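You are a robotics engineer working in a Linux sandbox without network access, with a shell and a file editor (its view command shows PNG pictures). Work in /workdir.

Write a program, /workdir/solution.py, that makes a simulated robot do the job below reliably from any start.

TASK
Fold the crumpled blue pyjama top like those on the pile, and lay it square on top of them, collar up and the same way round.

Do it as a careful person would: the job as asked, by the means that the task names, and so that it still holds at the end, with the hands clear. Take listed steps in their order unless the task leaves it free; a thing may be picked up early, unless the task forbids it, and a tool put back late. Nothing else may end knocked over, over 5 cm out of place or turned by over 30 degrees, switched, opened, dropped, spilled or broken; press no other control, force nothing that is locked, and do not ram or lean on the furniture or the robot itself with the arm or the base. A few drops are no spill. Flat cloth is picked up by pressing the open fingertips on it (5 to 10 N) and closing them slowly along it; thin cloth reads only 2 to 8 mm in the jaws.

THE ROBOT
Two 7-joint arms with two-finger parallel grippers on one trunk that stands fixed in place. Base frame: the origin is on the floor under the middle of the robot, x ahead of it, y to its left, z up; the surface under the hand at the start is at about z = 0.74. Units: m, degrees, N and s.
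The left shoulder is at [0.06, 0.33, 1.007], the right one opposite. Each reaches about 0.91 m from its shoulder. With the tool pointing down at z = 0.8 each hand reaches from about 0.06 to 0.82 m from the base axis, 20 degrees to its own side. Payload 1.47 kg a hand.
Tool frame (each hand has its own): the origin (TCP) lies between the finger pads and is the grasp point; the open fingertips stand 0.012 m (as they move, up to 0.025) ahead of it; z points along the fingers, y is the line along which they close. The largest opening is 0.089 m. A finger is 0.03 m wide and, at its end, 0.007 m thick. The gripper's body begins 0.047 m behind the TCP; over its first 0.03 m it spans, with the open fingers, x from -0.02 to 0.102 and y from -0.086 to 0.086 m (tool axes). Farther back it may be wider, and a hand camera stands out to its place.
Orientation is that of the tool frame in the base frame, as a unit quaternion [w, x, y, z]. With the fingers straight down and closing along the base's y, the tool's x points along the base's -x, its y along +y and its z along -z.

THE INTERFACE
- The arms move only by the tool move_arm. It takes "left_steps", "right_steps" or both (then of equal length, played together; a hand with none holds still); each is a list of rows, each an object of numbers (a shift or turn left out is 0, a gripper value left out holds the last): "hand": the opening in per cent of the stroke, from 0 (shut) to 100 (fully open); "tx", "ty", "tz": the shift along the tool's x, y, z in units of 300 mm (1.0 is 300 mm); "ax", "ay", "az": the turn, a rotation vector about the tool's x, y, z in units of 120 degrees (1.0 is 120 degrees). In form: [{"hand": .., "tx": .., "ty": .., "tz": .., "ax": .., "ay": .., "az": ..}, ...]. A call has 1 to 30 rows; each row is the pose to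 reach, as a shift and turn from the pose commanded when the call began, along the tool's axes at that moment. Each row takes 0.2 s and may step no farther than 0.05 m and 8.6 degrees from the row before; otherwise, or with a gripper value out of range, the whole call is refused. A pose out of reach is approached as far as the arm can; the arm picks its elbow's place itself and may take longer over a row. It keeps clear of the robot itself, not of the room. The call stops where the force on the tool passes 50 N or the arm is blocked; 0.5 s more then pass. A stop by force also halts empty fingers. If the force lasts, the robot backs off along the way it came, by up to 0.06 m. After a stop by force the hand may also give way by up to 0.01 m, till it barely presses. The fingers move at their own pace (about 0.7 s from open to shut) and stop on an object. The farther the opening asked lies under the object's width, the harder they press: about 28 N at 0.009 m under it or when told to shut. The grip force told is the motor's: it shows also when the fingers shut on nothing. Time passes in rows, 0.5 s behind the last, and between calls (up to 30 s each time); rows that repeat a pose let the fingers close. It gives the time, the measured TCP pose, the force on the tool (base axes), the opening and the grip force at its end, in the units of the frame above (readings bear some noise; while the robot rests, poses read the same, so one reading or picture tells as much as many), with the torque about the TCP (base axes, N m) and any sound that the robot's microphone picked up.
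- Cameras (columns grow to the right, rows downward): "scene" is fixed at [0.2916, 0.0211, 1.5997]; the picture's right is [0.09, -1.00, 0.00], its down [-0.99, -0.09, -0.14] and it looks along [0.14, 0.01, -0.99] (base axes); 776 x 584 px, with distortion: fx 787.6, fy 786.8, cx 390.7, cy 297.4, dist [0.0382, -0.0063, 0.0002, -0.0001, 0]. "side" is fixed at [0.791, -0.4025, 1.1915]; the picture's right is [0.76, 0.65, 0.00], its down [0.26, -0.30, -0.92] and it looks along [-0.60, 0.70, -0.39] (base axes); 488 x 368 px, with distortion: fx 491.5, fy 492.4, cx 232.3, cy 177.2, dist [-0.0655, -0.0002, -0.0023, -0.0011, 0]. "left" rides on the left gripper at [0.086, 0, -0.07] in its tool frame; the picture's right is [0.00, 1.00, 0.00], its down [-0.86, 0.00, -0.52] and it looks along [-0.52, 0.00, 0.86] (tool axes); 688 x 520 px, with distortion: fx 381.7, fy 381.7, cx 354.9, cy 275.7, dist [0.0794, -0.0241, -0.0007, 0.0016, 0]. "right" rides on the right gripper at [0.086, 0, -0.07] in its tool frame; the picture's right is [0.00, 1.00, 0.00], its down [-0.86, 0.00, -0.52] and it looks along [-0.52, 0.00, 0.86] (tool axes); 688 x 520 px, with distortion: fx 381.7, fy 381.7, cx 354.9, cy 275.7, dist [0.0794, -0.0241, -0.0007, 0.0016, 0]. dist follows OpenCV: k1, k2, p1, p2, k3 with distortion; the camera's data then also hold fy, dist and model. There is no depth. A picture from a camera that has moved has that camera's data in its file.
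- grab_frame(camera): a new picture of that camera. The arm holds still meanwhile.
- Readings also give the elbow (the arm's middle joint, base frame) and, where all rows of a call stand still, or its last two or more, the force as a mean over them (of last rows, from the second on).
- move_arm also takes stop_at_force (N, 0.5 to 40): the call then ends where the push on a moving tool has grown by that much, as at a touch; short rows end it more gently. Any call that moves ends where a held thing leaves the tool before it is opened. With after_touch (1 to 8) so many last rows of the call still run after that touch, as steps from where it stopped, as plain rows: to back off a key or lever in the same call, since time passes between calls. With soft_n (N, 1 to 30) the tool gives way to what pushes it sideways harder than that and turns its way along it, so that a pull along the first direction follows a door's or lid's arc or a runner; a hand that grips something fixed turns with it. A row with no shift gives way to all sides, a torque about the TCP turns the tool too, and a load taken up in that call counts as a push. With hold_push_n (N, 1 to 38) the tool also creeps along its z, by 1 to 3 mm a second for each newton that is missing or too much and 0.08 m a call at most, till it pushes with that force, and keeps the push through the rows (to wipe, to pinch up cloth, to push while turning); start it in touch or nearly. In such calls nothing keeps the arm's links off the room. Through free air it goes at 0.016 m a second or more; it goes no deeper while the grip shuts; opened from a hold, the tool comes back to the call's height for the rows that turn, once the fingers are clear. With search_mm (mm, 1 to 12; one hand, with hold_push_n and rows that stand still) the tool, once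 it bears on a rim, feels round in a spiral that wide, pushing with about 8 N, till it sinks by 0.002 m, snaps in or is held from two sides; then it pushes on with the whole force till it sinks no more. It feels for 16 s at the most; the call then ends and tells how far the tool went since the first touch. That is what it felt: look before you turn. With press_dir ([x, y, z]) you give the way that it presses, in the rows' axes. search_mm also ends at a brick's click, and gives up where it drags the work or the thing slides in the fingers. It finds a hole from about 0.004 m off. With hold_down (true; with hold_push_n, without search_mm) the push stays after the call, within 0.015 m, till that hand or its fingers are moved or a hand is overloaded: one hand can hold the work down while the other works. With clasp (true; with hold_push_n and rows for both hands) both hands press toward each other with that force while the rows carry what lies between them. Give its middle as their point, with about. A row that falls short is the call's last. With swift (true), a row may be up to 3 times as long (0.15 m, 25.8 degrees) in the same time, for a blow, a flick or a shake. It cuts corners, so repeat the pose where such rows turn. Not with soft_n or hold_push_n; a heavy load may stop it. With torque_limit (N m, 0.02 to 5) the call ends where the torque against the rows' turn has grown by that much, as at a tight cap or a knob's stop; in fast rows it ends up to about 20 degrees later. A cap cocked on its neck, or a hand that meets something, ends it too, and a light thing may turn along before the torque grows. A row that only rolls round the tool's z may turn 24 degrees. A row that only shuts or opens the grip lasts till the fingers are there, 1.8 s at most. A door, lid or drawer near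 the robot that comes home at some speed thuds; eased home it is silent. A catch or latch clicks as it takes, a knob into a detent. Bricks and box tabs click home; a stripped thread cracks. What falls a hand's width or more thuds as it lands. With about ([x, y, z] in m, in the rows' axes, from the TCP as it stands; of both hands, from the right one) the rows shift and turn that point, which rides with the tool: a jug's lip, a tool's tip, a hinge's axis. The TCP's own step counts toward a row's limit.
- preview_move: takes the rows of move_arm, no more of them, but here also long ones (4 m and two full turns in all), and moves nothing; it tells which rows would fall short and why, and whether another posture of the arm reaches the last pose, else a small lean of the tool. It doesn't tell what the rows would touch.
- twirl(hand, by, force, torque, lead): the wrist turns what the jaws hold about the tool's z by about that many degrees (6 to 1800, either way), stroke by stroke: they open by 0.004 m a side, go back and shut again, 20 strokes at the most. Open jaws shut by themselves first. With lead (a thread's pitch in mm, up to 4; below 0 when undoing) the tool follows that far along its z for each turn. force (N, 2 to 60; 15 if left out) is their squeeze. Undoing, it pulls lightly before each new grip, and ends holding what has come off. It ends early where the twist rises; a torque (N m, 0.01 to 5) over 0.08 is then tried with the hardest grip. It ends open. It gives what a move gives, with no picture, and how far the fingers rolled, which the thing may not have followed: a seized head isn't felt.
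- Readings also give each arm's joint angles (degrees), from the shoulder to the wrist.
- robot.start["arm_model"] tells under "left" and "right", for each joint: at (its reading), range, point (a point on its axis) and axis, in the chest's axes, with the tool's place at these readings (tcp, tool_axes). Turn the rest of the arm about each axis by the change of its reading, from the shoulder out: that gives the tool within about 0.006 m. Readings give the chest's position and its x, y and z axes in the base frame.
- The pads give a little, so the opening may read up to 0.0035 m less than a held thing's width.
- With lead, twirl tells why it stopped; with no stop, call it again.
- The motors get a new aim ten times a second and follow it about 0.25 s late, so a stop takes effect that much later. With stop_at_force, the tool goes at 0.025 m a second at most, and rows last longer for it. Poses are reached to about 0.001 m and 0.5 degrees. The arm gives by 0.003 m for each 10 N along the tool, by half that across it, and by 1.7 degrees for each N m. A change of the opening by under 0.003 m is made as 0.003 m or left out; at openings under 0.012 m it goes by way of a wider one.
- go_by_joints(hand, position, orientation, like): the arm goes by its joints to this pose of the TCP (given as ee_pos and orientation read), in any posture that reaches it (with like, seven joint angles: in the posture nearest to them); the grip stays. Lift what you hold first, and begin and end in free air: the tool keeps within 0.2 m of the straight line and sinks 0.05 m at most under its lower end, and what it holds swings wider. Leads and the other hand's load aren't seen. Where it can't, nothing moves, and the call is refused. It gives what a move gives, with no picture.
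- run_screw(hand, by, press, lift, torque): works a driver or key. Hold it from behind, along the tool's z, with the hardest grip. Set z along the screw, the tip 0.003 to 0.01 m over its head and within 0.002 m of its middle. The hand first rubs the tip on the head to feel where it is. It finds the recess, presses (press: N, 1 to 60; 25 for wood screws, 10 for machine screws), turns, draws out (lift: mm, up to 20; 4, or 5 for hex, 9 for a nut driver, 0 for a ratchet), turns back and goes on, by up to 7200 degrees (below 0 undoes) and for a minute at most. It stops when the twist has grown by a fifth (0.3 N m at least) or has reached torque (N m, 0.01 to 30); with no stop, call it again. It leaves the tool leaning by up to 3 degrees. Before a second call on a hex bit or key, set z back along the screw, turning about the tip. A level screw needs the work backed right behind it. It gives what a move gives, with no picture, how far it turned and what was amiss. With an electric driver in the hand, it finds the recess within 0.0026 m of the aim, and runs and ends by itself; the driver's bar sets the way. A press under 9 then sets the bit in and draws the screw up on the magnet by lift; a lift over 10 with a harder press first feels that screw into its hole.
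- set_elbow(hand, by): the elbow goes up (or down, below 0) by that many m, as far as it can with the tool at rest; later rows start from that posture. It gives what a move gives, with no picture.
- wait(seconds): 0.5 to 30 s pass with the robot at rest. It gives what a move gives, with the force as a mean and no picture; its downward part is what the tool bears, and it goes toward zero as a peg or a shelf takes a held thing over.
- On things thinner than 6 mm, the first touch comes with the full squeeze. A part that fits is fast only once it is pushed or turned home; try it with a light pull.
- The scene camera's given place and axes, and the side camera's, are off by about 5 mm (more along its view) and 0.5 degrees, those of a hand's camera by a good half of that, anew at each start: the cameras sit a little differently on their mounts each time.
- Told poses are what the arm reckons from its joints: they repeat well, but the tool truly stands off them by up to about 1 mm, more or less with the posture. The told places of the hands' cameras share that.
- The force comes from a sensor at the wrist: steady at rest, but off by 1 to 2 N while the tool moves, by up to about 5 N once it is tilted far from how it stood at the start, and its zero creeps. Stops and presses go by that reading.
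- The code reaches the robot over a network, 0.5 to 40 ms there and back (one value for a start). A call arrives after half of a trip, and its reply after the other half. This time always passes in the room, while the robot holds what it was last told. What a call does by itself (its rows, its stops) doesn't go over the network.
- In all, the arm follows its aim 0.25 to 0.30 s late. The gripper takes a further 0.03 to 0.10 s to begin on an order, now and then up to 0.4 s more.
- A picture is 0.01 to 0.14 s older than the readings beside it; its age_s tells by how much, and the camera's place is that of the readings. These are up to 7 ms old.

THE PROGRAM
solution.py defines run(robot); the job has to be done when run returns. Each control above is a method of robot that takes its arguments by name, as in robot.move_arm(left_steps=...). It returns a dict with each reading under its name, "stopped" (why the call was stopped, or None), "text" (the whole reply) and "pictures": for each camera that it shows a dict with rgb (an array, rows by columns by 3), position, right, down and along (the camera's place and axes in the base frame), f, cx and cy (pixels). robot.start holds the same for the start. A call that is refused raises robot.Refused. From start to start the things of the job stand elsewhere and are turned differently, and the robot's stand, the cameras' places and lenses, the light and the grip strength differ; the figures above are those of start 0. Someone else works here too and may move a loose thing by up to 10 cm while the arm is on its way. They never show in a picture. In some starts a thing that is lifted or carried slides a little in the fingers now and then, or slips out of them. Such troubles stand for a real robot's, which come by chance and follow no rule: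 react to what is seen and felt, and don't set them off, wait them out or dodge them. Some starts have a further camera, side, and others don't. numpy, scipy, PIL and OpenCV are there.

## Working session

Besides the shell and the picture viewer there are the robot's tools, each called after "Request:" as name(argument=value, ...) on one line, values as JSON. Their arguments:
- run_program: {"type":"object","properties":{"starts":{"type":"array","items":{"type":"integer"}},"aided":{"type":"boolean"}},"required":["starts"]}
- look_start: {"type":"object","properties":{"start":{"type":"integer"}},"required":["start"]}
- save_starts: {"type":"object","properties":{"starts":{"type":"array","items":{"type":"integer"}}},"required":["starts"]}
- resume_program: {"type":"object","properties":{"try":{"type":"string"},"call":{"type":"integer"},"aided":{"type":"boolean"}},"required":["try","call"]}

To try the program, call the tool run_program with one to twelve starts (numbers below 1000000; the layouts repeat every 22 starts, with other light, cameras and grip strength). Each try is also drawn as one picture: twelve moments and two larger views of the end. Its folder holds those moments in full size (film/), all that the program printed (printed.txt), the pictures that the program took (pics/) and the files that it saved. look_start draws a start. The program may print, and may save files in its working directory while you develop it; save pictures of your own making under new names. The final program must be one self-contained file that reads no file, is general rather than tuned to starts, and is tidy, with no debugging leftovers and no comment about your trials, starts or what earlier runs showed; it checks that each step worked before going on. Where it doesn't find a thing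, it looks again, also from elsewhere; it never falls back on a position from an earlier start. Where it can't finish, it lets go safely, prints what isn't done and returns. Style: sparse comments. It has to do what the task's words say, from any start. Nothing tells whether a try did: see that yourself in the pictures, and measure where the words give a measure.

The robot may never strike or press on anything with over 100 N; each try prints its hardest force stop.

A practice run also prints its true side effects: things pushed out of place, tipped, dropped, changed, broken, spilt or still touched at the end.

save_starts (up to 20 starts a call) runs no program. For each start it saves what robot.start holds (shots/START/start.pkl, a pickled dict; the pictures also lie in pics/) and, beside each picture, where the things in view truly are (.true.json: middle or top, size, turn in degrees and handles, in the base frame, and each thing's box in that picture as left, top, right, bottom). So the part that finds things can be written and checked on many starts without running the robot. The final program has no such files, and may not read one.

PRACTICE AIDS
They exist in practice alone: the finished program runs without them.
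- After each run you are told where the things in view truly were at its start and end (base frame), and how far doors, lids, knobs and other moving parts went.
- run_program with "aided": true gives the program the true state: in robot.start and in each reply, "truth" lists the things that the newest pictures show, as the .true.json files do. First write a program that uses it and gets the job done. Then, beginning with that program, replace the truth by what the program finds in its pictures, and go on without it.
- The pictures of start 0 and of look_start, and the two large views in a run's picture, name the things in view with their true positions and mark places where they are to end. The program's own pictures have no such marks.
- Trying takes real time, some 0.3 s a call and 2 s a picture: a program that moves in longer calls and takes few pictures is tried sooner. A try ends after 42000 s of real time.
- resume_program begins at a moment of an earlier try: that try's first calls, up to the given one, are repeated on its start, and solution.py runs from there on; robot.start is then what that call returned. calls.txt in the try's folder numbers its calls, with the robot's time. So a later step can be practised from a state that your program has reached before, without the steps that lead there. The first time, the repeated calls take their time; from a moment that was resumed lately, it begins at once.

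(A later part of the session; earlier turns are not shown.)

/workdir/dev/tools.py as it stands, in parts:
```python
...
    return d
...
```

```bash
cd /workdir; cat src/c_sight.py; cat dev/tools.py dev/show.py dev/sheet.py dev/kin.py dev/ids.py
```

```text
# ---------------------------------------------------------------- pictures

CELL = 0.002
MAP_X, MAP_Y = np.arange(0.1, 1.15, CELL), np.arange(-1.1, 1.1, CELL)
HAND_CAMERA = np.array([0.086, 0.0, -0.07 - TIP])


def to_cells(points):
    """Base x, y -> column, row of the table map."""
    return (np.asarray(points)[..., ::-1] - [MAP_Y[0], MAP_X[0]]) / CELL


def from_cells(cells):
    return (np.asarray(cells, float) * CELL + [MAP_Y[0], MAP_X[0]])[..., ::-1]


def sample(layer, points, order=1):
    cells = to_cells(points)
    return ndimage.map_coordinates(layer, [cells[..., 1], cells[..., 0]], order=order, mode='nearest')


def project(picture, points):
    offset = (points - picture['position']).astype(np.float32)
    depth = np.maximum(offset @ picture['along'].astype(np.float32), 1e-3)
    x, y = (offset @ picture[k].astype(np.float32) / depth for k in ('right', 'down'))
    k1, k2, p1, p2, k3 = map(float, picture.get('dist', np.zeros(5)))
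    r2 = np.minimum(x * x + y * y, 2.0)
    gain = 1 + r2 * (k1 + r2 * (k2 + r2 * k3))
    u = picture['cx'] + picture['f'] * (x * gain + 2 * p1 * x * y + p2 * (r2 + 2 * x * x))
    v = picture['cy'] + picture.get('fy', picture['f']) * (y * gain + p1 * (r2 + 2 * y * y) + 2 * p2 * x * y)
    return u.astype(np.float32), v.astype(np.float32)


def unproject(picture, pixels, z):
    lens = np.array([[picture['f'], 0, picture['cx']], [0, picture.get('fy', picture['f']), picture['cy']], [0, 0, 1]])
    flat = cv2.undistortPoints(np.asarray(pixels, float).reshape(-1, 1, 2), lens,
                               np.asarray(picture.get('dist', np.zeros(5)), float))[:, 0]
    rays = picture['along'] + flat[:, :1] * picture['right'] + flat[:, 1:] * picture['down']
    return (picture['position'] + rays * (z - picture['position'][2]) / rays[:, 2:])[:, :2]


def past_fingers(picture):
    """The pixels of a hand camera's picture that the open fingers leave free."""
    rows, columns = picture['rgb'].shape[:2]
    free = np.zeros((rows, columns), np.uint8)
    free[5:-3, 3:-3] = 1
    for side in (1, -1):
        edge = np.array([[0.32, 0.135], [0.255, 0.33], [0.34, 0.8], [1.2, 0.8], [0.52, 0.135]]) * [side, 1]
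        cv2.fillPoly(free, [np.int32(edge * picture['f'] + [picture['cx'], picture['cy']])], 0)
    return free


def blueness(rgb):
    r, g, b = cv2.split(cv2.GaussianBlur(rgb.astype(np.float32), (0, 0), 0.8))
    return np.clip(0.5 + (b - 0.8 * r - 0.2 * g - 3) / (b + r + 14) * 4 - 0.1, 0, 1)


def greenness(rgb):
    r, g, b = cv2.split(cv2.GaussianBlur(rgb.astype(np.float32), (0, 0), 0.8))
    return np.clip(0.5 + (g - np.maximum(r, b) - 2) / (g + 14) * 6, 0, 1)


def plain(rgb):
    """One where the picture shows a warm, even surface."""
    soft = np.log(cv2.GaussianBlur(rgb.astype(np.float32), (0, 0), 1.5) + 12)
    slope = np.hypot(cv2.Sobel(soft, -1, 1, 0), cv2.Sobel(soft, -1, 0, 1)).max(2) / 8
    return ((slope < 0.011) & (soft[..., 0] > soft[..., 2])).astype(np.float32)


class Map:
    """Hand camera pictures laid on a level plane."""

    def __init__(self, pictures, z):
        self.pictures = pictures
        plane = np.stack([*np.meshgrid(MAP_X, MAP_Y, indexing='ij'), np.full((len(MAP_X), len(MAP_Y)), z)], -1)
        self.lookups, self.weights = [], []
        for picture in pictures:
            lookup = project(picture, plane)
            steep = (picture['position'][2] - z) / length(plane - picture['position'])
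            self.lookups.append(lookup)
            self.weights.append(cv2.remap(past_fingers(picture), *lookup, cv2.INTER_NEAREST) * steep ** 12)
        self.seen = sum(self.weights) > 0

    def layers(self, measure):
        return [cv2.remap(measure(p['rgb']), *lookup, cv2.INTER_LINEAR)
                for p, lookup in zip(self.pictures, self.lookups)]

    def layer(self, measure):
        return sum(w * part for w, part in zip(self.weights, self.layers(measure))) / (sum(self.weights) + 1e-12)


def largest(mask):
    mask = cv2.morphologyEx(mask.astype(np.uint8), cv2.MORPH_OPEN, np.ones((2, 2), np.uint8), anchor=(0, 0))
    labels, count = ndimage.label(mask)
    if not count:
        return mask > 0
    return labels == 1 + np.argmax(np.bincount(labels.ravel())[1:])


def resample(loop, spacing):
    loop = np.vstack([loop, loop[:1]])
    run = np.r_[0, np.cumsum(length(np.diff(loop, axis=0)))]
    marks = np.arange(0, run[-1], spacing)
    return np.c_[np.interp(marks, run, loop[:, 0]), np.interp(marks, run, loop[:, 1])]


def signed_distance(mask):
    mask = mask.astype(np.uint8)
    outside, inside = (cv2.distanceTransform(m, cv2.DIST_L2, 5) for m in (1 - mask, mask))
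    return np.where(mask, 0.5 - inside, outside - 0.5) * CELL


class Blob:
    """A silhouette on the map."""

    def __init__(self, mask):
        self.mask = mask
        self.area = mask.sum() * CELL ** 2
        self.centre = from_cells(np.argwhere(mask).mean(0)[::-1])
        self.distance = signed_distance(mask)
        contour = max(cv2.findContours(mask.astype(np.uint8), cv2.RETR_EXTERNAL, cv2.CHAIN_APPROX_NONE)[0], key=len)
        smooth = ndimage.gaussian_filter1d(from_cells(contour[:, 0]), 1.0, axis=0, mode='wrap')
        self.outline = resample(smooth, 0.003)

    def tips(self, arm=9):
        """Convex corners of the outline as (point, inward direction, angle), sharpest first."""
        before, after = (unit(np.roll(self.outline, k, 0) - self.outline) for k in (arm, -arm))
        inward = unit(before + after)
        angle = np.degrees(np.arccos(np.clip((before * after).sum(1), -1, 1)))
        angle[sample(self.distance, self.outline + 0.008 * inward) > 0] = 180
        sharpest = (angle == ndimage.minimum_filter1d(angle, 13, mode='wrap')) & (angle < 145)
        return sorted(((self.outline[i], inward[i], angle[i]) for i in np.flatnonzero(sharpest)), key=lambda t: t[2])

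import cv2,json,numpy as np,pickle,glob,os
from sheet import sheet
def load(png):
    d=json.load(open(png[:-4]+'.json'))
    d={k:(np.array(v) if isinstance(v,list) else v) for k,v in d.items()}
    d['rgb']=cv2.imread(png)[:,:,::-1].copy()
    return d
def project(pic,P):
    d=np.asarray(P,float)-pic['position']
    z=np.maximum(d@pic['along'],1e-3);x=d@pic['right']/z;y=d@pic['down']/z
    k1,k2,p1,p2,k3=pic.get('dist',np.zeros(5))
    r2=np.minimum(x*x+y*y,2.0);f=1+k1*r2+k2*r2**2+k3*r2**3
    return np.stack([pic['cx']+pic['f']*(x*f+2*p1*x*y+p2*(r2+2*x*x)),pic['cy']+pic.get('fy',pic['f'])*(y*f+p1*(r2+2*y*y)+2*p2*x*y)],-1)
def top(pic,x0,x1,y0,y1,res=0.002,z=0.74,grid=True):
    xs=np.arange(x1,x0,-res);ys=np.arange(y1,y0,-res)
    X,Y=np.meshgrid(xs,ys,indexing='ij')
    uv=project(pic,np.stack([X,Y,np.full_like(X,z)],-1)).astype(np.float32)
    im=cv2.remap(pic['rgb'],uv[...,0],uv[...,1],cv2.INTER_CUBIC)[:,:,::-1].copy()
    if grid:
        for x in np.arange(np.ceil(x0*10)/10,x1,0.1):
            r=int(round((x1-x)/res));cv2.putText(im,f'{x:.1f}',(0,r),0,0.4,(255,255,255),1)
            for y in np.arange(np.ceil(y0*10)/10,y1,0.1):
                cv2.drawMarker(im,(int(round((y1-y)/res)),r),(255,255,255),0,5)
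        for y in np.arange(np.ceil(y0*10)/10,y1,0.1):
            cv2.putText(im,f'{y:.1f}',(int((y1-y)/res)-10,12),0,0.4,(255,255,255),1)
    return im
import sys,glob
sys.path.insert(0,'/workdir/dev')
from tools import *
# show.py run cams cols width [from to]
run,cams,cols,w=sys.argv[1],sys.argv[2].split(','),int(sys.argv[3]),int(sys.argv[4])
fs=[f for r in run.split(',') for f in sorted(glob.glob(f'/workdir/runs/{r}/pics/*.png')) if f[:-4].split('_')[-1] in cams]
if len(sys.argv)>5:
    fs=[f for f in fs if int(sys.argv[5])<=int(os.path.basename(f)[:3])<=int(sys.argv[6])]
sheet([cv2.imread(f) for f in fs],cols,w,'/workdir/view/a.png',[f.split('/')[-3][4:]+' '+f.split('/')[-1][:-4] for f in fs])
print(len(fs))
import cv2,numpy as np
def sheet(ims,cols,w,path,labels=None):
    out=[]
    h=max(int(im.shape[0]*w/im.shape[1]) for im in ims)
    for i,im in enumerate(ims):
        r=cv2.resize(im,(w,int(im.shape[0]*w/im.shape[1])),interpolation=cv2.INTER_AREA)
        if r.ndim==2: r=cv2.cvtColor(r,cv2.COLOR_GRAY2BGR)
        t=np.zeros((h,w,3),np.uint8);t[:r.shape[0]]=r
        if labels: cv2.putText(t,str(labels[i]),(4,16),0,0.55,(0,255,255),2)
        out.append(t)
    while len(out)%cols: out.append(np.zeros_like(out[0]))
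    cv2.imwrite(path,np.vstack([np.hstack(out[i:i+cols]) for i in range(0,len(out),cols)]))
import numpy as np
from scipy.spatial.transform import Rotation as Rot


def spin(axis, angle):
    x, y, z = axis
    K = np.array([[0, -z, y], [z, 0, -x], [-y, x, 0]])
    return np.eye(3) + np.sin(angle) * K + (1 - np.cos(angle)) * K @ K


class Chain:
    def __init__(self, model, chest):
        self.at = np.radians(model['at'])
        self.lo, self.hi = np.radians(model['range']).T
        self.point = np.array(model['point']) + chest
        self.axis = np.array(model['axis'])
        self.axis /= np.linalg.norm(self.axis, axis=1)[:, None]
        self.tcp = np.array(model['tcp']) + chest
        self.R = Rot.from_matrix(np.array(model['tool_axes']).T).as_matrix()

    def fk(self, q):
        R, t = np.eye(3), np.zeros(3)
        pts, axes = np.zeros((7, 3)), np.zeros((7, 3))
        for i in range(7):
            pts[i], axes[i] = R @ self.point[i] + t, R @ self.axis[i]
            S = spin(axes[i], q[i] - self.at[i])
            R, t = S @ R, S @ (t - pts[i]) + pts[i]
        return R @ self.tcp + t, R @ self.R, pts, axes

    def ik(self, p, R, q, rest=None, n=60):
        q = np.array(q, float)
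        for _ in range(n):
            p1, R1, pts, axes = self.fk(q)
            e = np.r_[p - p1, 0.3 * Rot.from_matrix(R @ R1.T).as_rotvec()]
            J = np.r_[np.cross(axes, p - pts).T, 0.3 * axes.T]
            Ji = J.T @ np.linalg.inv(J @ J.T + 4e-4 * np.eye(6))
            dq = Ji @ e
            if rest is not None:
                dq[:] += (np.eye(7) - Ji @ J) @ (np.array([0, 0, 0.3, 0, 0, 0, 0]) * (rest - q))
            q = np.clip(q + dq / max(1, abs(dq).max() / 0.3), self.lo, self.hi)
            if abs(dq).max() < 1e-3:
                break
        return q, np.linalg.norm(e)
IDS = {0: [0.4225, 0.1883, 1.0206, 0.4502, -0.109, 1.0499], 1: [0.3961, 0.504, 1.0573, 0.4598, 0.0497, 1.0126], 2: [0.4297, 0.1716, 1.0031, 0.4346, -0.1586, 1.0547], 3: [0.3535, 0.1693, 1.0951, 0.417, -0.2003, 1.0191], 4: [0.4016, 0.2297, 1.0579, 0.4288, -0.1746, 1.0075], 5: [0.4942, 0.3484, 1.0389, 0.5076, -0.0801, 1.0699], 6: [0.4297, 0.1718, 1.0664, 0.437, -0.1528, 1.0504], 7: [0.4995, 0.3356, 1.038, 0.3798, -0.0951, 1.0774], 8: [0.3621, 0.149, 1.1041, 0.3706, -0.1266, 1.0788], 9: [0.4625, 0.0142, 1.03, 0.4624, -0.4758, 1.0638], 10: [0.438, 0.1501, 1.0392, 0.3685, -0.1324, 1.094], 11: [0.4429, 0.4631, 1.021, 0.4627, -0.0112, 1.0071], 12: [0.4277, 0.3156, 1.0277, 0.4626, -0.0128, 0.9974], 13: [0.3691, 0.131, 1.103, 0.427, -0.1787, 1.0052], 14: [0.3783, 0.389, 1.103, 0.4602, -0.0511, 1.0142], 15: [0.4508, 0.1059, 1.0497, 0.4154, -0.2039, 1.0259], 16: [0.4418, 0.1381, 0.9988, 0.4192, -0.1964, 1.0529], 17: [0.4517, 0.2055, 1.0487, 0.4349, -0.1598, 1.0611], 18: [0.4552, 0.2459, 1.0891, 0.4293, -0.1734, 1.0213], 19: [0.4985, 0.3385, 1.0231, 0.3862, -0.0641, 1.0611], 20: [0.4627, -0.0057, 1.0746, 0.4799, -0.4234, 1.0826], 21: [0.5158, -0.0253, 0.9968, 0.3598, -0.4128, 1.0915]}


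def start_id(s):
    v = np.array(list(s['left_ee_pos']) + list(s['right_ee_pos']))
    return min(IDS, key=lambda i: np.linalg.norm(v - IDS[i]))
```

```bash
cd /workdir; ls runs/005_start8 runs/005_start8/pics runs/005_start13/pics runs/005_start8/film; cat runs/005_start8/calls.txt | head -80; cat dev/e2.py | head -220
```

```text
runs/005_start13/pics:
000_left.json
000_left.png
000_right.json
000_right.png
000_scene.json
000_scene.png
000_side.json
000_side.png
004_left.json
004_left.png
005_right.json
005_right.png
010_right.json
010_right.png
015_left.json
015_left.png
016_scene.json
016_scene.png
020_left.json
020_left.png
022_scene.json
022_scene.png
025_scene.json
025_scene.png
026_side.json
026_side.png
027_left.json
027_left.png
028_right.json
028_right.png
033_left.json
033_left.png
034_right.json
034_right.png
035_scene.json
035_scene.png
039_left.json
039_left.png
040_right.json
040_right.png
042_scene.json
042_scene.png
044_scene.json
044_scene.png
045_side.json
045_side.png
046_left.json
046_left.png
047_right.json
047_right.png
052_left.json
052_left.png
053_right.json
053_right.png
054_scene.json
054_scene.png

runs/005_start8:
calls.txt
film
film.png
log.txt
pics
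printed.txt
solution.py

runs/005_start8/film:
00_0s.png
01_20s.png
02_25s.png
03_32s.png
04_46s.png
05_48s.png
06_58s.png
07_64s.png
08_73s.png
09_81s.png
10_88s.png
11_91s.png

runs/005_start8/pics:
000_left.json
000_left.png
000_right.json
000_right.png
000_scene.json
000_scene.png
000_side.json
000_side.png
004_left.json
004_left.png
005_right.json
005_right.png
010_right.json
010_right.png
016_left.json
016_left.png
017_scene.json
017_scene.png
021_left.json
021_left.png
023_scene.json
023_scene.png
026_scene.json
026_scene.png
027_side.json
027_side.png
028_left.json
028_left.png
029_right.json
029_right.png
034_left.json
034_left.png
035_right.json
035_right.png
036_scene.json
036_scene.png
040_left.json
040_left.png
041_right.json
041_right.png
043_scene.json
043_scene.png
062_scene.json
062_scene.png
063_side.json
063_side.png
064_left.json
064_left.png
065_right.json
065_right.png
070_left.json
070_left.png
071_right.json
071_right.png
072_scene.json
072_scene.png
1 3.6 s go_by_joints
2 7.0 s go_by_joints
3 7.0 s grab_frame
4 7.1 s grab_frame
5 8.9 s move_arm
6 11.7 s move_arm
7 19.6 s move_arm
8 19.6 s grab_frame
9 24.9 s move_arm
10 29.5 s move_arm
11 32.1 s move_arm
12 32.1 s grab_frame
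13 32.1 s grab_frame
14 34.9 s move_arm
15 42.7 s move_arm
16 42.7 s grab_frame
17 45.7 s move_arm
18 45.7 s grab_frame
19 47.4 s move_arm
20 48.2 s move_arm
21 48.2 s grab_frame
22 48.3 s grab_frame
23 48.3 s grab_frame
24 48.3 s grab_frame
25 52.7 s move_arm
26 55.3 s move_arm
27 57.7 s move_arm
28 57.7 s grab_frame
29 57.7 s grab_frame
30 57.8 s grab_frame
31 60.8 s move_arm
32 64.0 s move_arm
33 64.0 s grab_frame
34 64.0 s grab_frame
35 67.6 s move_arm
36 67.6 s grab_frame
37 69.3 s move_arm
38 70.2 s move_arm
39 71.0 s move_arm
40 71.8 s move_arm
41 72.5 s move_arm
42 73.3 s move_arm
43 74.1 s move_arm
44 74.9 s move_arm
45 75.7 s move_arm
46 76.4 s move_arm
47 77.4 s move_arm
48 78.3 s move_arm
49 79.1 s move_arm
50 79.9 s move_arm
51 80.7 s move_arm
52 81.5 s move_arm
53 81.5 s grab_frame
54 81.5 s grab_frame
55 81.5 s grab_frame
56 81.6 s grab_frame
57 86.4 s move_arm
58 88.2 s move_arm
59 90.8 s move_arm
60 90.8 s grab_frame
61 90.9 s grab_frame
62 90.9 s grab_frame


T0 = 1798460834


def run(robot):
    b = B2(robot)
    k = start_id(robot.start)
    pile = [t for t in robot.start['truth'] if 'green' in t['name']][0]['centre']
    b.xe, b.yc = pile[0] - 0.2, max(0.0, pile[1] + 0.42)
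    b.shirt()
    b.home()
    b.pic('left'); b.pic('right')
    xe, yc = b.xe, b.yc
    own = lambda i: b.inset(b.last['own_corners'][i])
    if k in (0, 4, 3, 17, 2, 6):
        b.go(right=([0.4, -0.35, 1.1], tool(0, 20)))
        b.pinch(dict(left=b.inset(b.last['neck'], 0.02)))
        b.lay1('left', [xe + 0.52, yc], [xe + 0.06, yc], L=0.42)
        b.look()
        i = 0 if k in (3, 17) else 2
        pts = b.assign(own(i), own(i + 1))
        mid = (pts['left'][1] + pts['right'][1]) / 2
        if pts['left'][1] - pts['right'][1] < 0.12:
            b.pinch(dict(left=pts['left']), tilt=10)
            p = b.pose('left')[0]
            b.go(left=([p[0], pts['right'][1] + 0.17, 0.8],), tag='aside')
            b.pic('scene')
            j = i if np.linalg.norm(own(i) - b.pose('left')[0][:2]) > np.linalg.norm(own(i + 1) - b.pose('left')[0][:2]) else i + 1
            b.pinch(dict(right=own(j)), tilt=10)
        else:
            b.pinch(pts, tilt=15)
        b.lay2(swift=k in (2, 6))
        b.look()
    elif k in (13, 18, 8, 15):
        b.go(left=([0.4, 0.4, 1.1], tool(0, 20)))
        b.pinch(dict(right=own(3)))
        b.lay1('right', [xe + 0.25, yc + 0.27], [xe + 0.25, yc - 0.25], L=0.52, keep=True)
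        b.look(('left',))
        j = int(np.argmax([c[1] for c in b.last['own_corners']]))
        b.pinch(dict(left=own(j)))
        b.lay2(L=0.3)
        b.look()
        b.pinch(b.assign(own(2), own(3) if k in (13, 18) else own(j)), tilt=10)
        b.lay2()
        b.look()
    else:
        b.pinch(dict(left=b.inset(b.last['neck'], 0.02), right=own(3)), tilt=15)
        b.lay2()
        b.look()
        b.pinch(b.assign(own(2), own(3)), tilt=10)
        b.lay2()
        b.look()
```

View /workdir/start0/pics/000_scene.png

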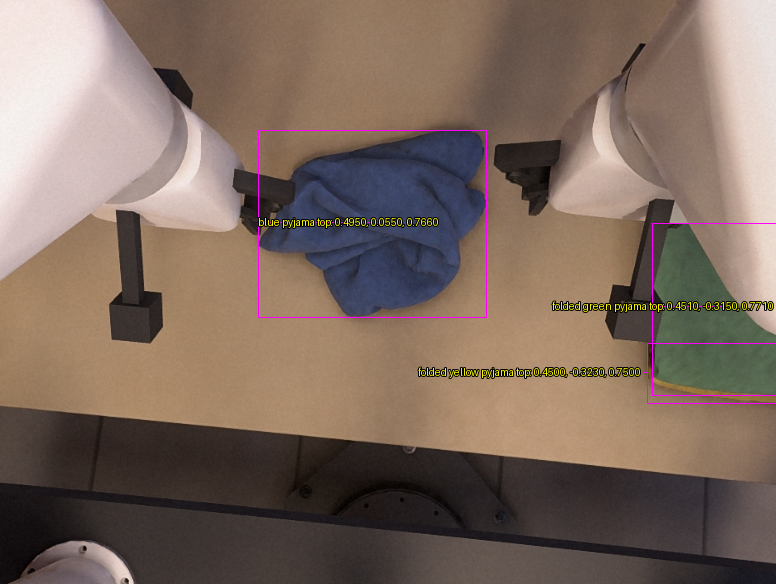

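```bash
cd /workdir; python dev/show.py 005_start8,005_start13 scene,left,right 6 330 25 72; grep -n "own_corners\|corners" runs/005_start13/log.txt | tail -5; tail -12 runs/005_start13/log.txt; tail -12 runs/005_start8/log.txt; cat shots/0/pics/000_scene.true.json
```

```text
30
[78.1s real 2252] lay2 stop=None
     left [0.2597, 0.2579, 0.7858] F [0.2, -2.3, 0.2] gap 0.0031 q [58.7, -44.1, -57.5, 176.3, -54.2, 46.1, 44.4]
     right [0.2593, -0.1486, 0.786] F [0.6, 1.8, 0.0] gap 0.0071 q [30.9, -16.5, 13.7, 169.1, 8.7, 27.1, 26.2]
      own [[0.482, -0.179, 0.742], [0.556, 0.13, 0.745], [0.248, 0.261, 0.768], [0.238, -0.153, 0.758]] neck [0.336, 0.033, 0.748] open 0.64 top 0.788
[79.9s real 2279] release stop=None
     left [0.2608, 0.2579, 0.8768] F [0.2, -0.4, 0.5] gap 0.0445 q [58.2, -64.0, -40.5, 169.8, -37.9, 71.6, 41.5]
     right [0.2596, -0.1495, 0.8765] F [0.0, -0.3, 0.1] gap 0.0445 q [31.4, -35.1, 11.3, 163.4, 8.5, 51.2, 25.3]
      own [[0.482, -0.179, 0.742], [0.554, 0.13, 0.744], [0.248, 0.264, 0.749], [0.241, -0.159, 0.741]] neck [0.337, 0.032, 0.746] open 0.67 top 0.779
[82.4s real 2291] look stop=None
     left [0.4831, 0.2526, 1.1983] F [0.2, -0.6, -0.8] gap 0.0887 q [69.7, -37.4, -35.0, 112.8, -37.8, 76.8, 38.0]
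     right [0.4824, -0.1429, 1.199] F [0.3, 0.5, -0.5] gap 0.0887 q [16.5, -20.0, 10.7, 108.1, -9.9, 67.3, 29.2]
      own [[0.482, -0.179, 0.742], [0.554, 0.13, 0.744], [0.248, 0.264, 0.749], [0.241, -0.159, 0.741]] neck [0.337, 0.032, 0.746] open 0.67 top 0.78
      ['stops so far: 1, the hardest at 68 N']
      own [[0.599, -0.164, 0.747], [0.655, 0.136, 0.747], [0.346, 0.264, 0.758], [0.378, -0.161, 0.748]] neck [0.431, 0.05, 0.746] open 0.67 top 0.782
[88.2s real 1789] release stop=None
     left [0.3626, 0.3584, 0.8758] F [0.1, 0.2, 0.6] gap 0.0443 q [-0.4, -25.8, -5.1, 157.7, -3.2, 47.7, -12.9]
     right [0.3608, -0.2465, 0.8747] F [0.0, 0.3, -0.2] gap 0.0446 q [23.2, -23.8, -8.0, 156.2, -4.3, 47.2, 8.8]
      ['stops so far: 1, the hardest at 68 N']
      own [[0.599, -0.164, 0.747], [0.655, 0.136, 0.747], [0.346, 0.264, 0.758], [0.378, -0.161, 0.748]] neck [0.431, 0.05, 0.746] open 0.67 top 0.782
[90.8s real 1796] look stop=None
     left [0.5828, 0.2554, 1.198] F [-0.2, 0.2, 0.1] gap 0.0889 q [2.3, -9.3, 6.8, 99.2, -3.7, 62.8, 10.1]
     right [0.5822, -0.1442, 1.1997] F [-0.2, 0.4, 0.2] gap 0.0889 q [21.5, -3.0, 2.1, 91.9, -11.5, 65.6, 25.9]
      ['stops so far: 1, the hardest at 68 N']
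      own [[0.599, -0.164, 0.747], [0.655, 0.136, 0.747], [0.346, 0.264, 0.758], [0.378, -0.161, 0.748]] neck [0.431, 0.05, 0.746] open 0.67 top 0.782
{"time_s": 0.0, "things": [{"name": "blue pyjama top", "centre": [0.495, 0.055, 0.766], "corners": [[0.597, -0.032, 0.747], [0.525, 0.166, 0.748], [0.382, 0.087, 0.745], [0.435, -0.026, 0.771]], "top_z": 0.813, "own_corners": [[0.513, 0.049, 0.741], [0.477, 0.105, 0.741], [0.453, 0.141, 0.745], [0.564, -0.016, 0.741]], "lies_open": 0.24, "neck": [0.49, 0.17, 0.741], "box": [258, 130, 486, 317]}, {"name": "folded green pyjama top", "centre": [0.451, -0.315, 0.771], "size": [0.189, 0.229, 0.021], "yaw": -89.0, "tilt": 0, "foot_top_z": [0.761, 0.782], "box": [652, 223, 791, 395]}, {"name": "folded yellow pyjama top", "centre": [0.45, -0.323, 0.75], "size": [0.189, 0.229, 0.021], "yaw": -91.0, "tilt": 0, "foot_top_z": [0.738, 0.762], "box": [647, 343, 791, 403]}]}
```

View /workdir/view/a.png

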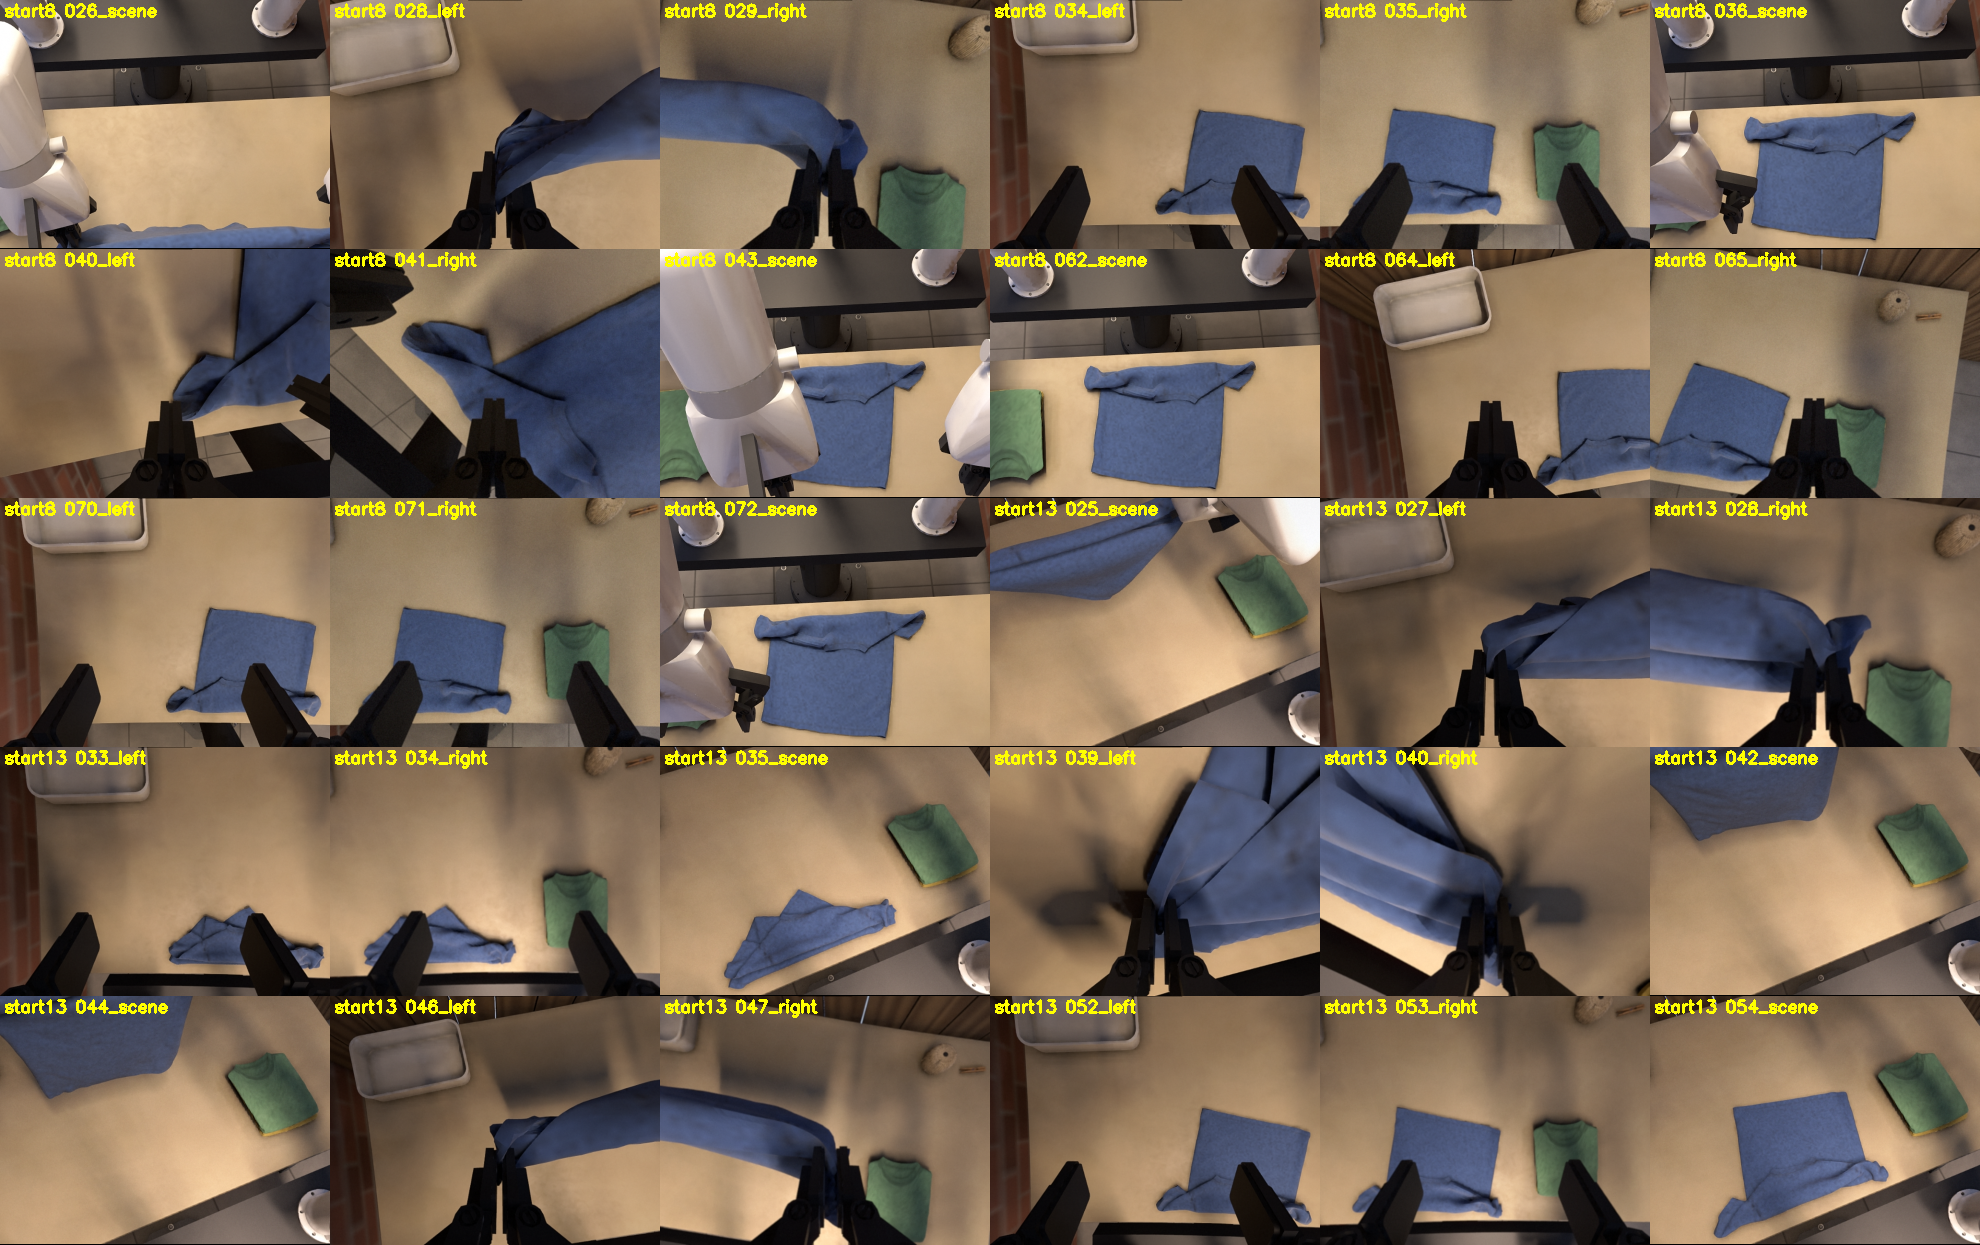

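```bash
cd /workdir; cat > dev/v1.py <<'E'
import sys; sys.path.insert(0,'/workdir/dev')
from tools import *
a=top(load('runs/005_start8/pics/062_scene.png'),0.28,0.72,-0.25,0.33,0.0007)
b=top(load('runs/005_start13/pics/054_scene.png'),0.18,0.62,-0.25,0.33,0.0007)
c=top(load('runs/005_start8/pics/071_right.png'),0.35,0.65,-0.5,-0.23,0.0005,z=0.782,grid=False)
c=cv2.resize(c,(int(c.shape[1]*a.shape[0]/c.shape[0]),a.shape[0]))
d=cv2.imread('runs/005_start8/pics/041_right.png'); d=cv2.resize(d,(c.shape[1],a.shape[0]))
cv2.imwrite('view/a.png',np.vstack([np.hstack([a,c]),np.hstack([b[:a.shape[0],:a.shape[1]],d])]))
import pickle
s=pickle.load(open('shots/0/start.pkl','rb'))
print(s['arm_model']['left'].keys()); print(s['arm_model']['left']['range'],s['arm_model']['right']['range'])
E
python dev/v1.py
```

```text
dict_keys(['at', 'range', 'point', 'axis', 'slides', 'tcp', 'tool_axes'])
[[-175.0, 175.0], [-116.0, 118.0], [-175.0, 175.0], [-3.0, 181.0], [-175.0, 175.0], [-95.0, 178.0], [-175.0, 175.0]] [[-175.0, 175.0], [-116.0, 118.0], [-175.0, 175.0], [-3.0, 181.0], [-175.0, 175.0], [-95.0, 178.0], [-175.0, 175.0]]
```

View /workdir/view/a.png

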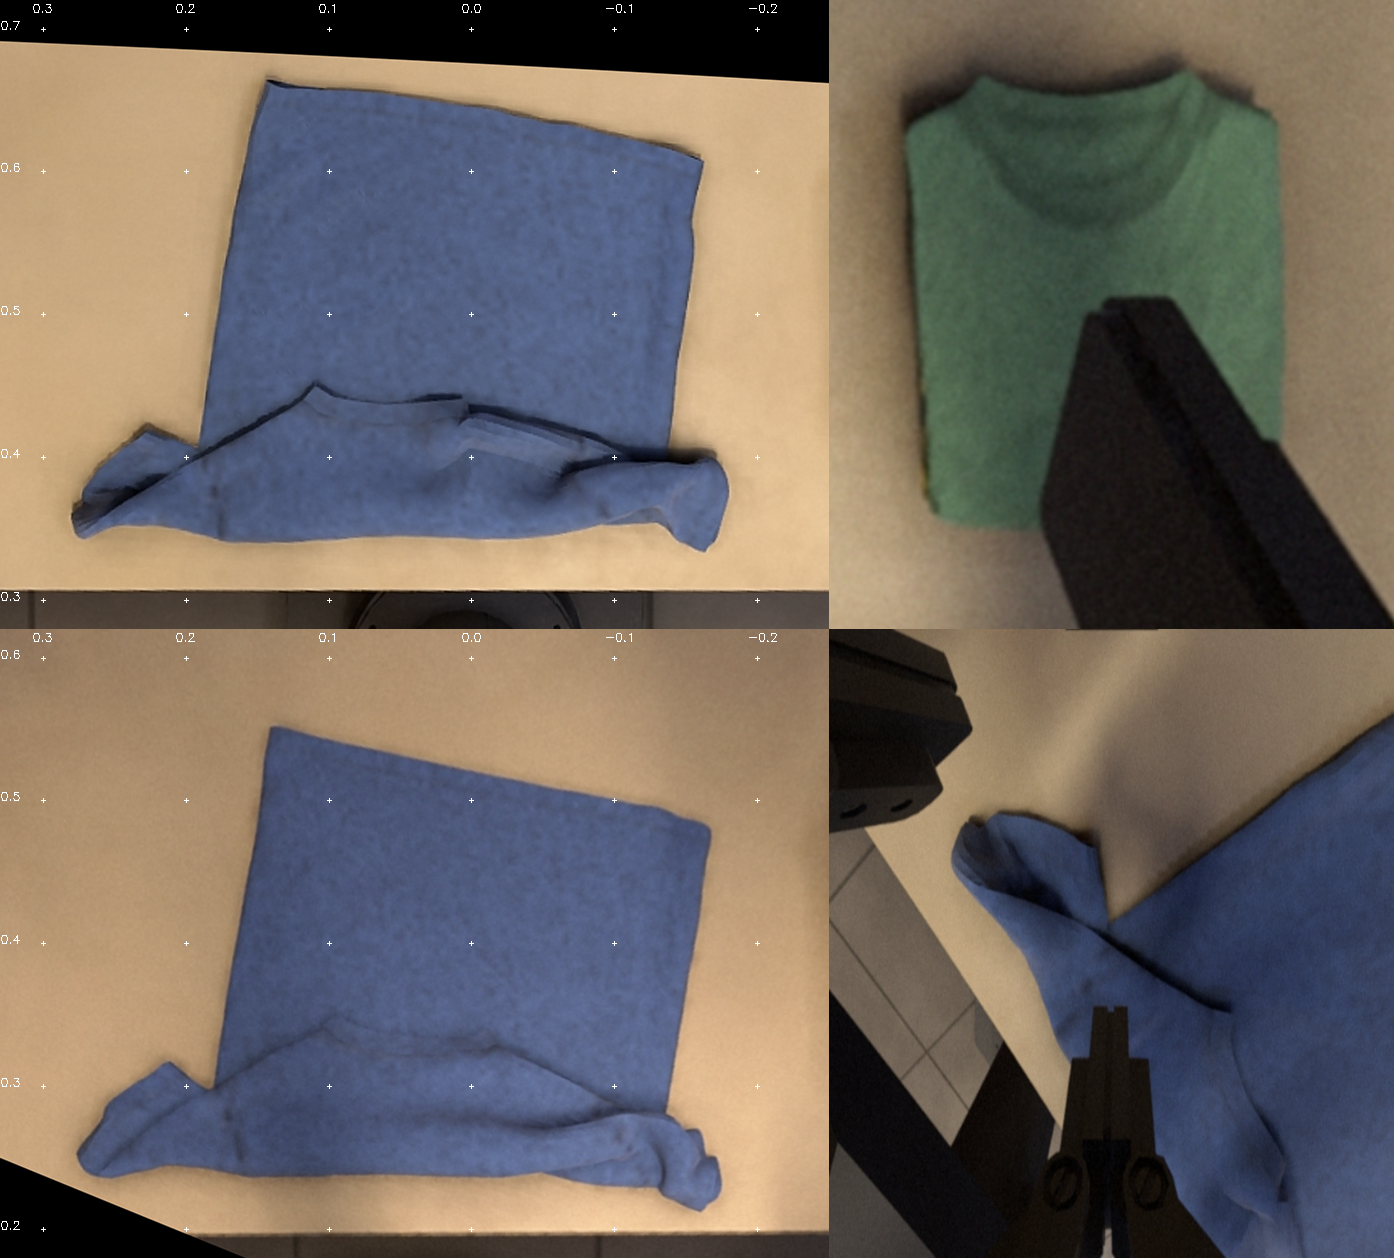

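```bash
cd /workdir; sed -n 1,200p dev/prim.py; grep -n "pinch" -A3 runs/005_start8/log.txt | head -60; python - <<'E'
import pickle,numpy as np
for k in range(22):
    s=pickle.load(open(f'/workdir/shots/{k}/start.pkl','rb'))
    print(k,np.round(s['pictures']['scene']['position'],2), np.round(s['pictures']['side']['position'],2) if 'side' in s['pictures'] else None, np.round(s['chest position'],3))
print(s.keys())
E
```

```text
def note(*a):
    with open('log.txt', 'a') as f:
        print(*a, file=f)


SH = {'left': np.array([0.06, 0.33]), 'right': np.array([0.06, -0.33])}
SG = {'left': 1, 'right': -1}


def tool(yaw, tilt=0):
    return Rot.from_euler('ZY', [yaw, -tilt], degrees=True).as_matrix() @ np.diag([1., -1, -1])


def need_tilt(h, p):
    r = np.linalg.norm(np.array(p[:2]) - SH[h])
    for t in range(0, 75, 3):
        a = math.radians(t)
        wr = r - 0.076 * math.cos(a) - 0.247 * math.sin(a)
        wz = p[2] + 0.247 * math.cos(a) - 0.076 * math.sin(a) - 1.007
        if math.hypot(wr, wz) < 0.62:
            break
    return t


def azim(h, p):
    d = np.array(p[:2]) - SH[h]
    return math.degrees(math.atan2(d[1], d[0]))


def auto(h, p, tilt=0, yaw=None):
    return tool(azim(h, p) if yaw is None else yaw, max(tilt, need_tilt(h, p)))


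class B2(Bot):
    def log(self, tag=''):
        s = self.s
        note(f"[{s['time_s']:.1f}s real {time.time()-self.t0:.0f}] {tag} stop={s['stopped']}")
        for h in ('left', 'right'):
            note('    ', h, s[h + '_ee_pos'], 'F', s[h + '_ft_force'], 'gap', s[h + '_finger_gap'], 'q', s[h + '_joint angles'])
        extra = [l for l in s['text'].split('\n') if not l.startswith(('left_', 'right_', 'chest', 'time_s', 'left joints', 'right joints', 'truth', 'stopped'))]
        if extra:
            note('     ', [e[:200] for e in extra])
        t = self.shirt()
        if t:
            note('      own', t['own_corners'], 'neck', t['neck'], 'open', t['lies_open'], 'top', t['top_z'])

    def shirt(self):
        for t in self.s.get('truth', []) or []:
            if 'blue' in t['name']:
                self.last = t
                return t

    def pic(self, cam):
        if cam not in self.r.start['pictures']:
            return
        self.s = {**self.s, **self.r.grab_frame(camera=cam)}
        self.shirt()
        return self.s['pictures'][cam]

    def home(self):
        for h in SH:
            c = Chain(self.r.start['arm_model'][h], np.array(self.r.start['chest position']))
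            p = self.look_at(h)
            R = auto(h, p, 28)
            q, e = c.ik(p, R, np.radians([0, 0, 0, 90, 0, 70, 0]), rest=np.zeros(7))
            x, y, z, w = Rot.from_matrix(R).as_quat()
            try:
                self.s = self.r.go_by_joints(hand=h, position=p.tolist(), orientation=[w, x, y, z], like=np.degrees(q).tolist())
            except self.r.Refused as e:
                note('refused', e)
            self.log('home ' + h)

    def look_at(self, h):
        return np.array([self.xe + 0.28, self.yc + SG[h] * 0.2, 1.2])

    def look(self, hands=('left', 'right')):
        self.go(**{h: (self.look_at(h), auto(h, self.look_at(h), 28, 0), 100) for h in hands}, tag='look')
        for c in hands + ('scene',):
            self.pic(c)

    def pinch(self, pts, opening=45, tilt=0, press=6):
        R = {h: auto(h, [p[0], p[1], 0.77], tilt) for h, p in pts.items()}
        self.go(**{h: [([p[0], p[1], 0.84], R[h], opening), ([p[0], p[1], 0.775], R[h], opening)] for h, p in pts.items()}, tag='over')
        rows = [dict(hand=g) for g in [opening] * 5 + [opening * 0.66, opening * 0.33, 0, 0]]
        self.raw(**{h + '_steps': rows for h in pts}, hold_push_n=press, tag='pinch')
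        for h in pts:
            self.pic(h)

    def release(self, hands):
        self.go(**{h: [(None, None, 50), (None, None, 50), (self.pose(h)[0] + [0, 0, 0.09], None, 50)] for h in hands}, tag='release')

    def lay1(self, h, a, b, L=0.48, keep=False):
        p = self.pose(h)[0]
        up = np.r_[p[:2], 0.74 + L * 0.7]
        top = np.r_[a, 0.74 + L + 0.02]
        end = np.r_[b, 0.785]
        self.go(**{h: [(up, auto(h, up, 10)), (top, auto(h, top, 30))]}, tag='lift')
        self.go(**{h: (end, auto(h, end))}, tag='lay')
        if not keep:
            self.release([h])

    def lay2(self, L=0.42, swift=False, probe=False):
        pl, pr = self.pose('left')[0], self.pose('right')[0]
        d = np.linalg.norm(pl - pr)
        m = (pl + pr) / 2

        def at(x, z, d, tilt):
            return {h: (np.array([x, self.yc + SG[h] * d / 2, z]), auto(h, [x, self.yc + SG[h] * d / 2, z], tilt, -SG[h] * 10)) for h in SH}
        up = {h: (np.r_[self.pose(h)[0][:2], 0.9], None) for h in SH}
        d = max(d, 0.22)
        mid = at(self.xe + 0.3, 0.74 + L + 0.05, d, 35)
        self.go(**{h: [up[h], mid[h]] for h in SH}, tag='lift2')
        self.pic('scene')
        while d < 0.62:
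            d += 0.025
            self.go(**at(self.xe + 0.3, 0.74 + L + 0.05, d, 35), tag=f'stretch {d:.3f}')
            pull = (self.s['right_ft_force'][1] - self.s['left_ft_force'][1]) / 2
            if pull > 2.0:
                break
        for c in ('scene', 'side', 'left', 'right'):
            self.pic(c)
        d -= 0.015
        far = at(self.xe + 0.55, 0.74 + L + 0.03, d, 35)
        end = at(self.xe + 0.06, 0.785, d, 0)
        if swift:
            back = at(self.xe + 0.1, 0.74 + L + 0.03, d, 20)
            self.go(**back, tag='back')
            self.go(**{h: [far[h], far[h], end[h]] for h in SH}, step=0.12, turn=22, swift=True, tag='fling')
        else:
            self.go(**{h: [far[h], end[h]] for h in SH}, tag='lay2')
        self.release(SH)

    def assign(self, a, b):
        return dict(left=a, right=b) if a[1] > b[1] else dict(left=b, right=a)

    def inset(self, p, d=0.015):
        p = np.array(p[:2])
        v = np.array(self.last['centre'][:2]) - p
        return p + d * v / np.linalg.norm(v)
17:[19.6s real 395] pinch stop=None
18-     left [0.3997, 0.3998, 1.0988] F [0.1, -0.2, 0.6] gap 0.0889 q [0.0, -42.5, -10.0, 137.1, -4.2, 65.1, -7.6]
19-     right [0.6229, -0.1199, 0.7709] F [-0.3, 0.3, 5.8] gap 0.0068 q [23.7, 39.0, -3.9, 95.5, 3.5, 45.4, -2.3]
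20-      own [[0.609, -0.056, 0.741], [0.601, 0.01, 0.741], [0.595, 0.052, 0.747], [0.629, -0.142, 0.741]] neck [0.652, 0.063, 0.742] open 0.24 top 0.804
--
37:[42.7s real 1292] pinch stop=None
38-     left [0.5119, 0.163, 0.7662] F [-0.3, -0.5, 5.9] gap 0.0058 q [11.6, 21.8, 8.5, 125.8, -5.8, 32.8, 3.6]
39-     right [0.5478, -0.1948, 0.7851] F [0.3, 0.4, -0.2] gap 0.0061 q [22.4, 22.7, -7.0, 120.1, 4.2, 37.4, -2.7]
40-      own [[0.497, 0.002, 0.741], [0.561, 0.146, 0.742], [0.504, 0.168, 0.753], [0.55, -0.192, 0.744]] neck [0.616, -0.016, 0.76] open 0.35 top 0.788
--
70:[64.0s real 1689] pinch stop=None
71-     left [0.3924, 0.2669, 0.8703] F [0.4, -0.4, 0.3] gap 0.0 q [10.3, -25.9, -0.3, 163.5, 3.8, 29.1, -4.0]
72-     right [0.3953, 0.1712, 0.8667] F [0.1, 0.1, -0.2] gap 0.0 q [42.7, 24.2, 15.0, 107.0, -11.1, 37.5, 9.7]
73-      ['stops so far: 1, the hardest at 68 N']
0 [0.29 0.02 1.6 ] [ 0.79 -0.4   1.19] [ 0.    -0.     1.007]
1 [0.64 0.34 1.64] [0.94 0.78 1.2 ] [-0.     0.     1.007]
2 [0.27 0.   1.6 ] [ 0.8  -0.91  1.17] [ 0.    -0.     1.007]
3 [ 0.42 -0.04  1.62] [ 0.18 -0.68  1.07] [0.    0.    1.007]
4 [ 0.34 -0.01  1.62] [0.66 0.63 1.21] [ 0.    -0.     1.007]
5 [0.73 0.27 1.58] [0.86 0.7  1.1 ] [-0.     0.     1.007]
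6 [0.44 0.05 1.61] [ 0.83 -0.48  1.13] [ 0.    -0.     1.007]
7 [0.67 0.15 1.65] [0.87 0.73 1.11] [-0.    -0.     1.007]
8 [0.58 0.   1.61] [ 0.77 -0.58  1.06] [0.    0.    1.007]
9 [ 0.76 -0.36  1.61] [ 0.93 -1.2   1.18] [0.    0.    1.007]
10 [ 0.57 -0.04  1.55] [ 0.7  -0.5   1.12] [0.    0.    1.007]
11 [0.77 0.23 1.6 ] [0.88 0.78 1.2 ] [-0.     0.     1.007]
12 [0.77 0.17 1.61] [ 1.07 -0.27  1.2 ] [ 0.    -0.     1.007]
13 [0.12 0.07 1.59] [ 0.76 -0.89  1.26] [ 0.    -0.     1.007]
14 [0.74 0.06 2.02] [0.87 0.81 1.17] [-0.     0.     1.007]
15 [0.66 0.04 1.57] [0.78 0.5  1.14] [ 0.    -0.     1.007]
16 [ 0.77 -0.1   1.55] [ 0.78 -0.62  1.09] [ 0.    -0.     1.007]
17 [0.7  0.05 1.56] [ 0.93 -0.37  1.2 ] [ 0.    -0.     1.007]
18 [ 0.52 -0.01  1.64] [0.83 0.6  1.14] [-0.     0.     1.007]
19 [0.38 0.05 1.62] [ 0.76 -0.41  1.14] [-0.     0.     1.007]
20 [ 0.24 -0.14  1.65] [0.69 0.4  1.12] [-0.     0.     1.007]
21 [ 0.75 -0.22  1.6 ] [ 0.18 -0.83  1.17] [-0.     0.     1.007]
dict_keys(['stopped', 'text', 'time_s', 'left_ee_pos', 'left_orientation', 'left_ft_force', 'left_wrist_torque', 'left_finger_gap', 'left_finger_force', 'left_joint angles', 'left_elbow', 'right_ee_pos', 'right_orientation', 'right_ft_force', 'right_wrist_torque', 'right_finger_gap', 'right_finger_force', 'right_joint angles', 'right_elbow', 'chest position', 'chest axes', 'pictures', 'arm_model'])
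```

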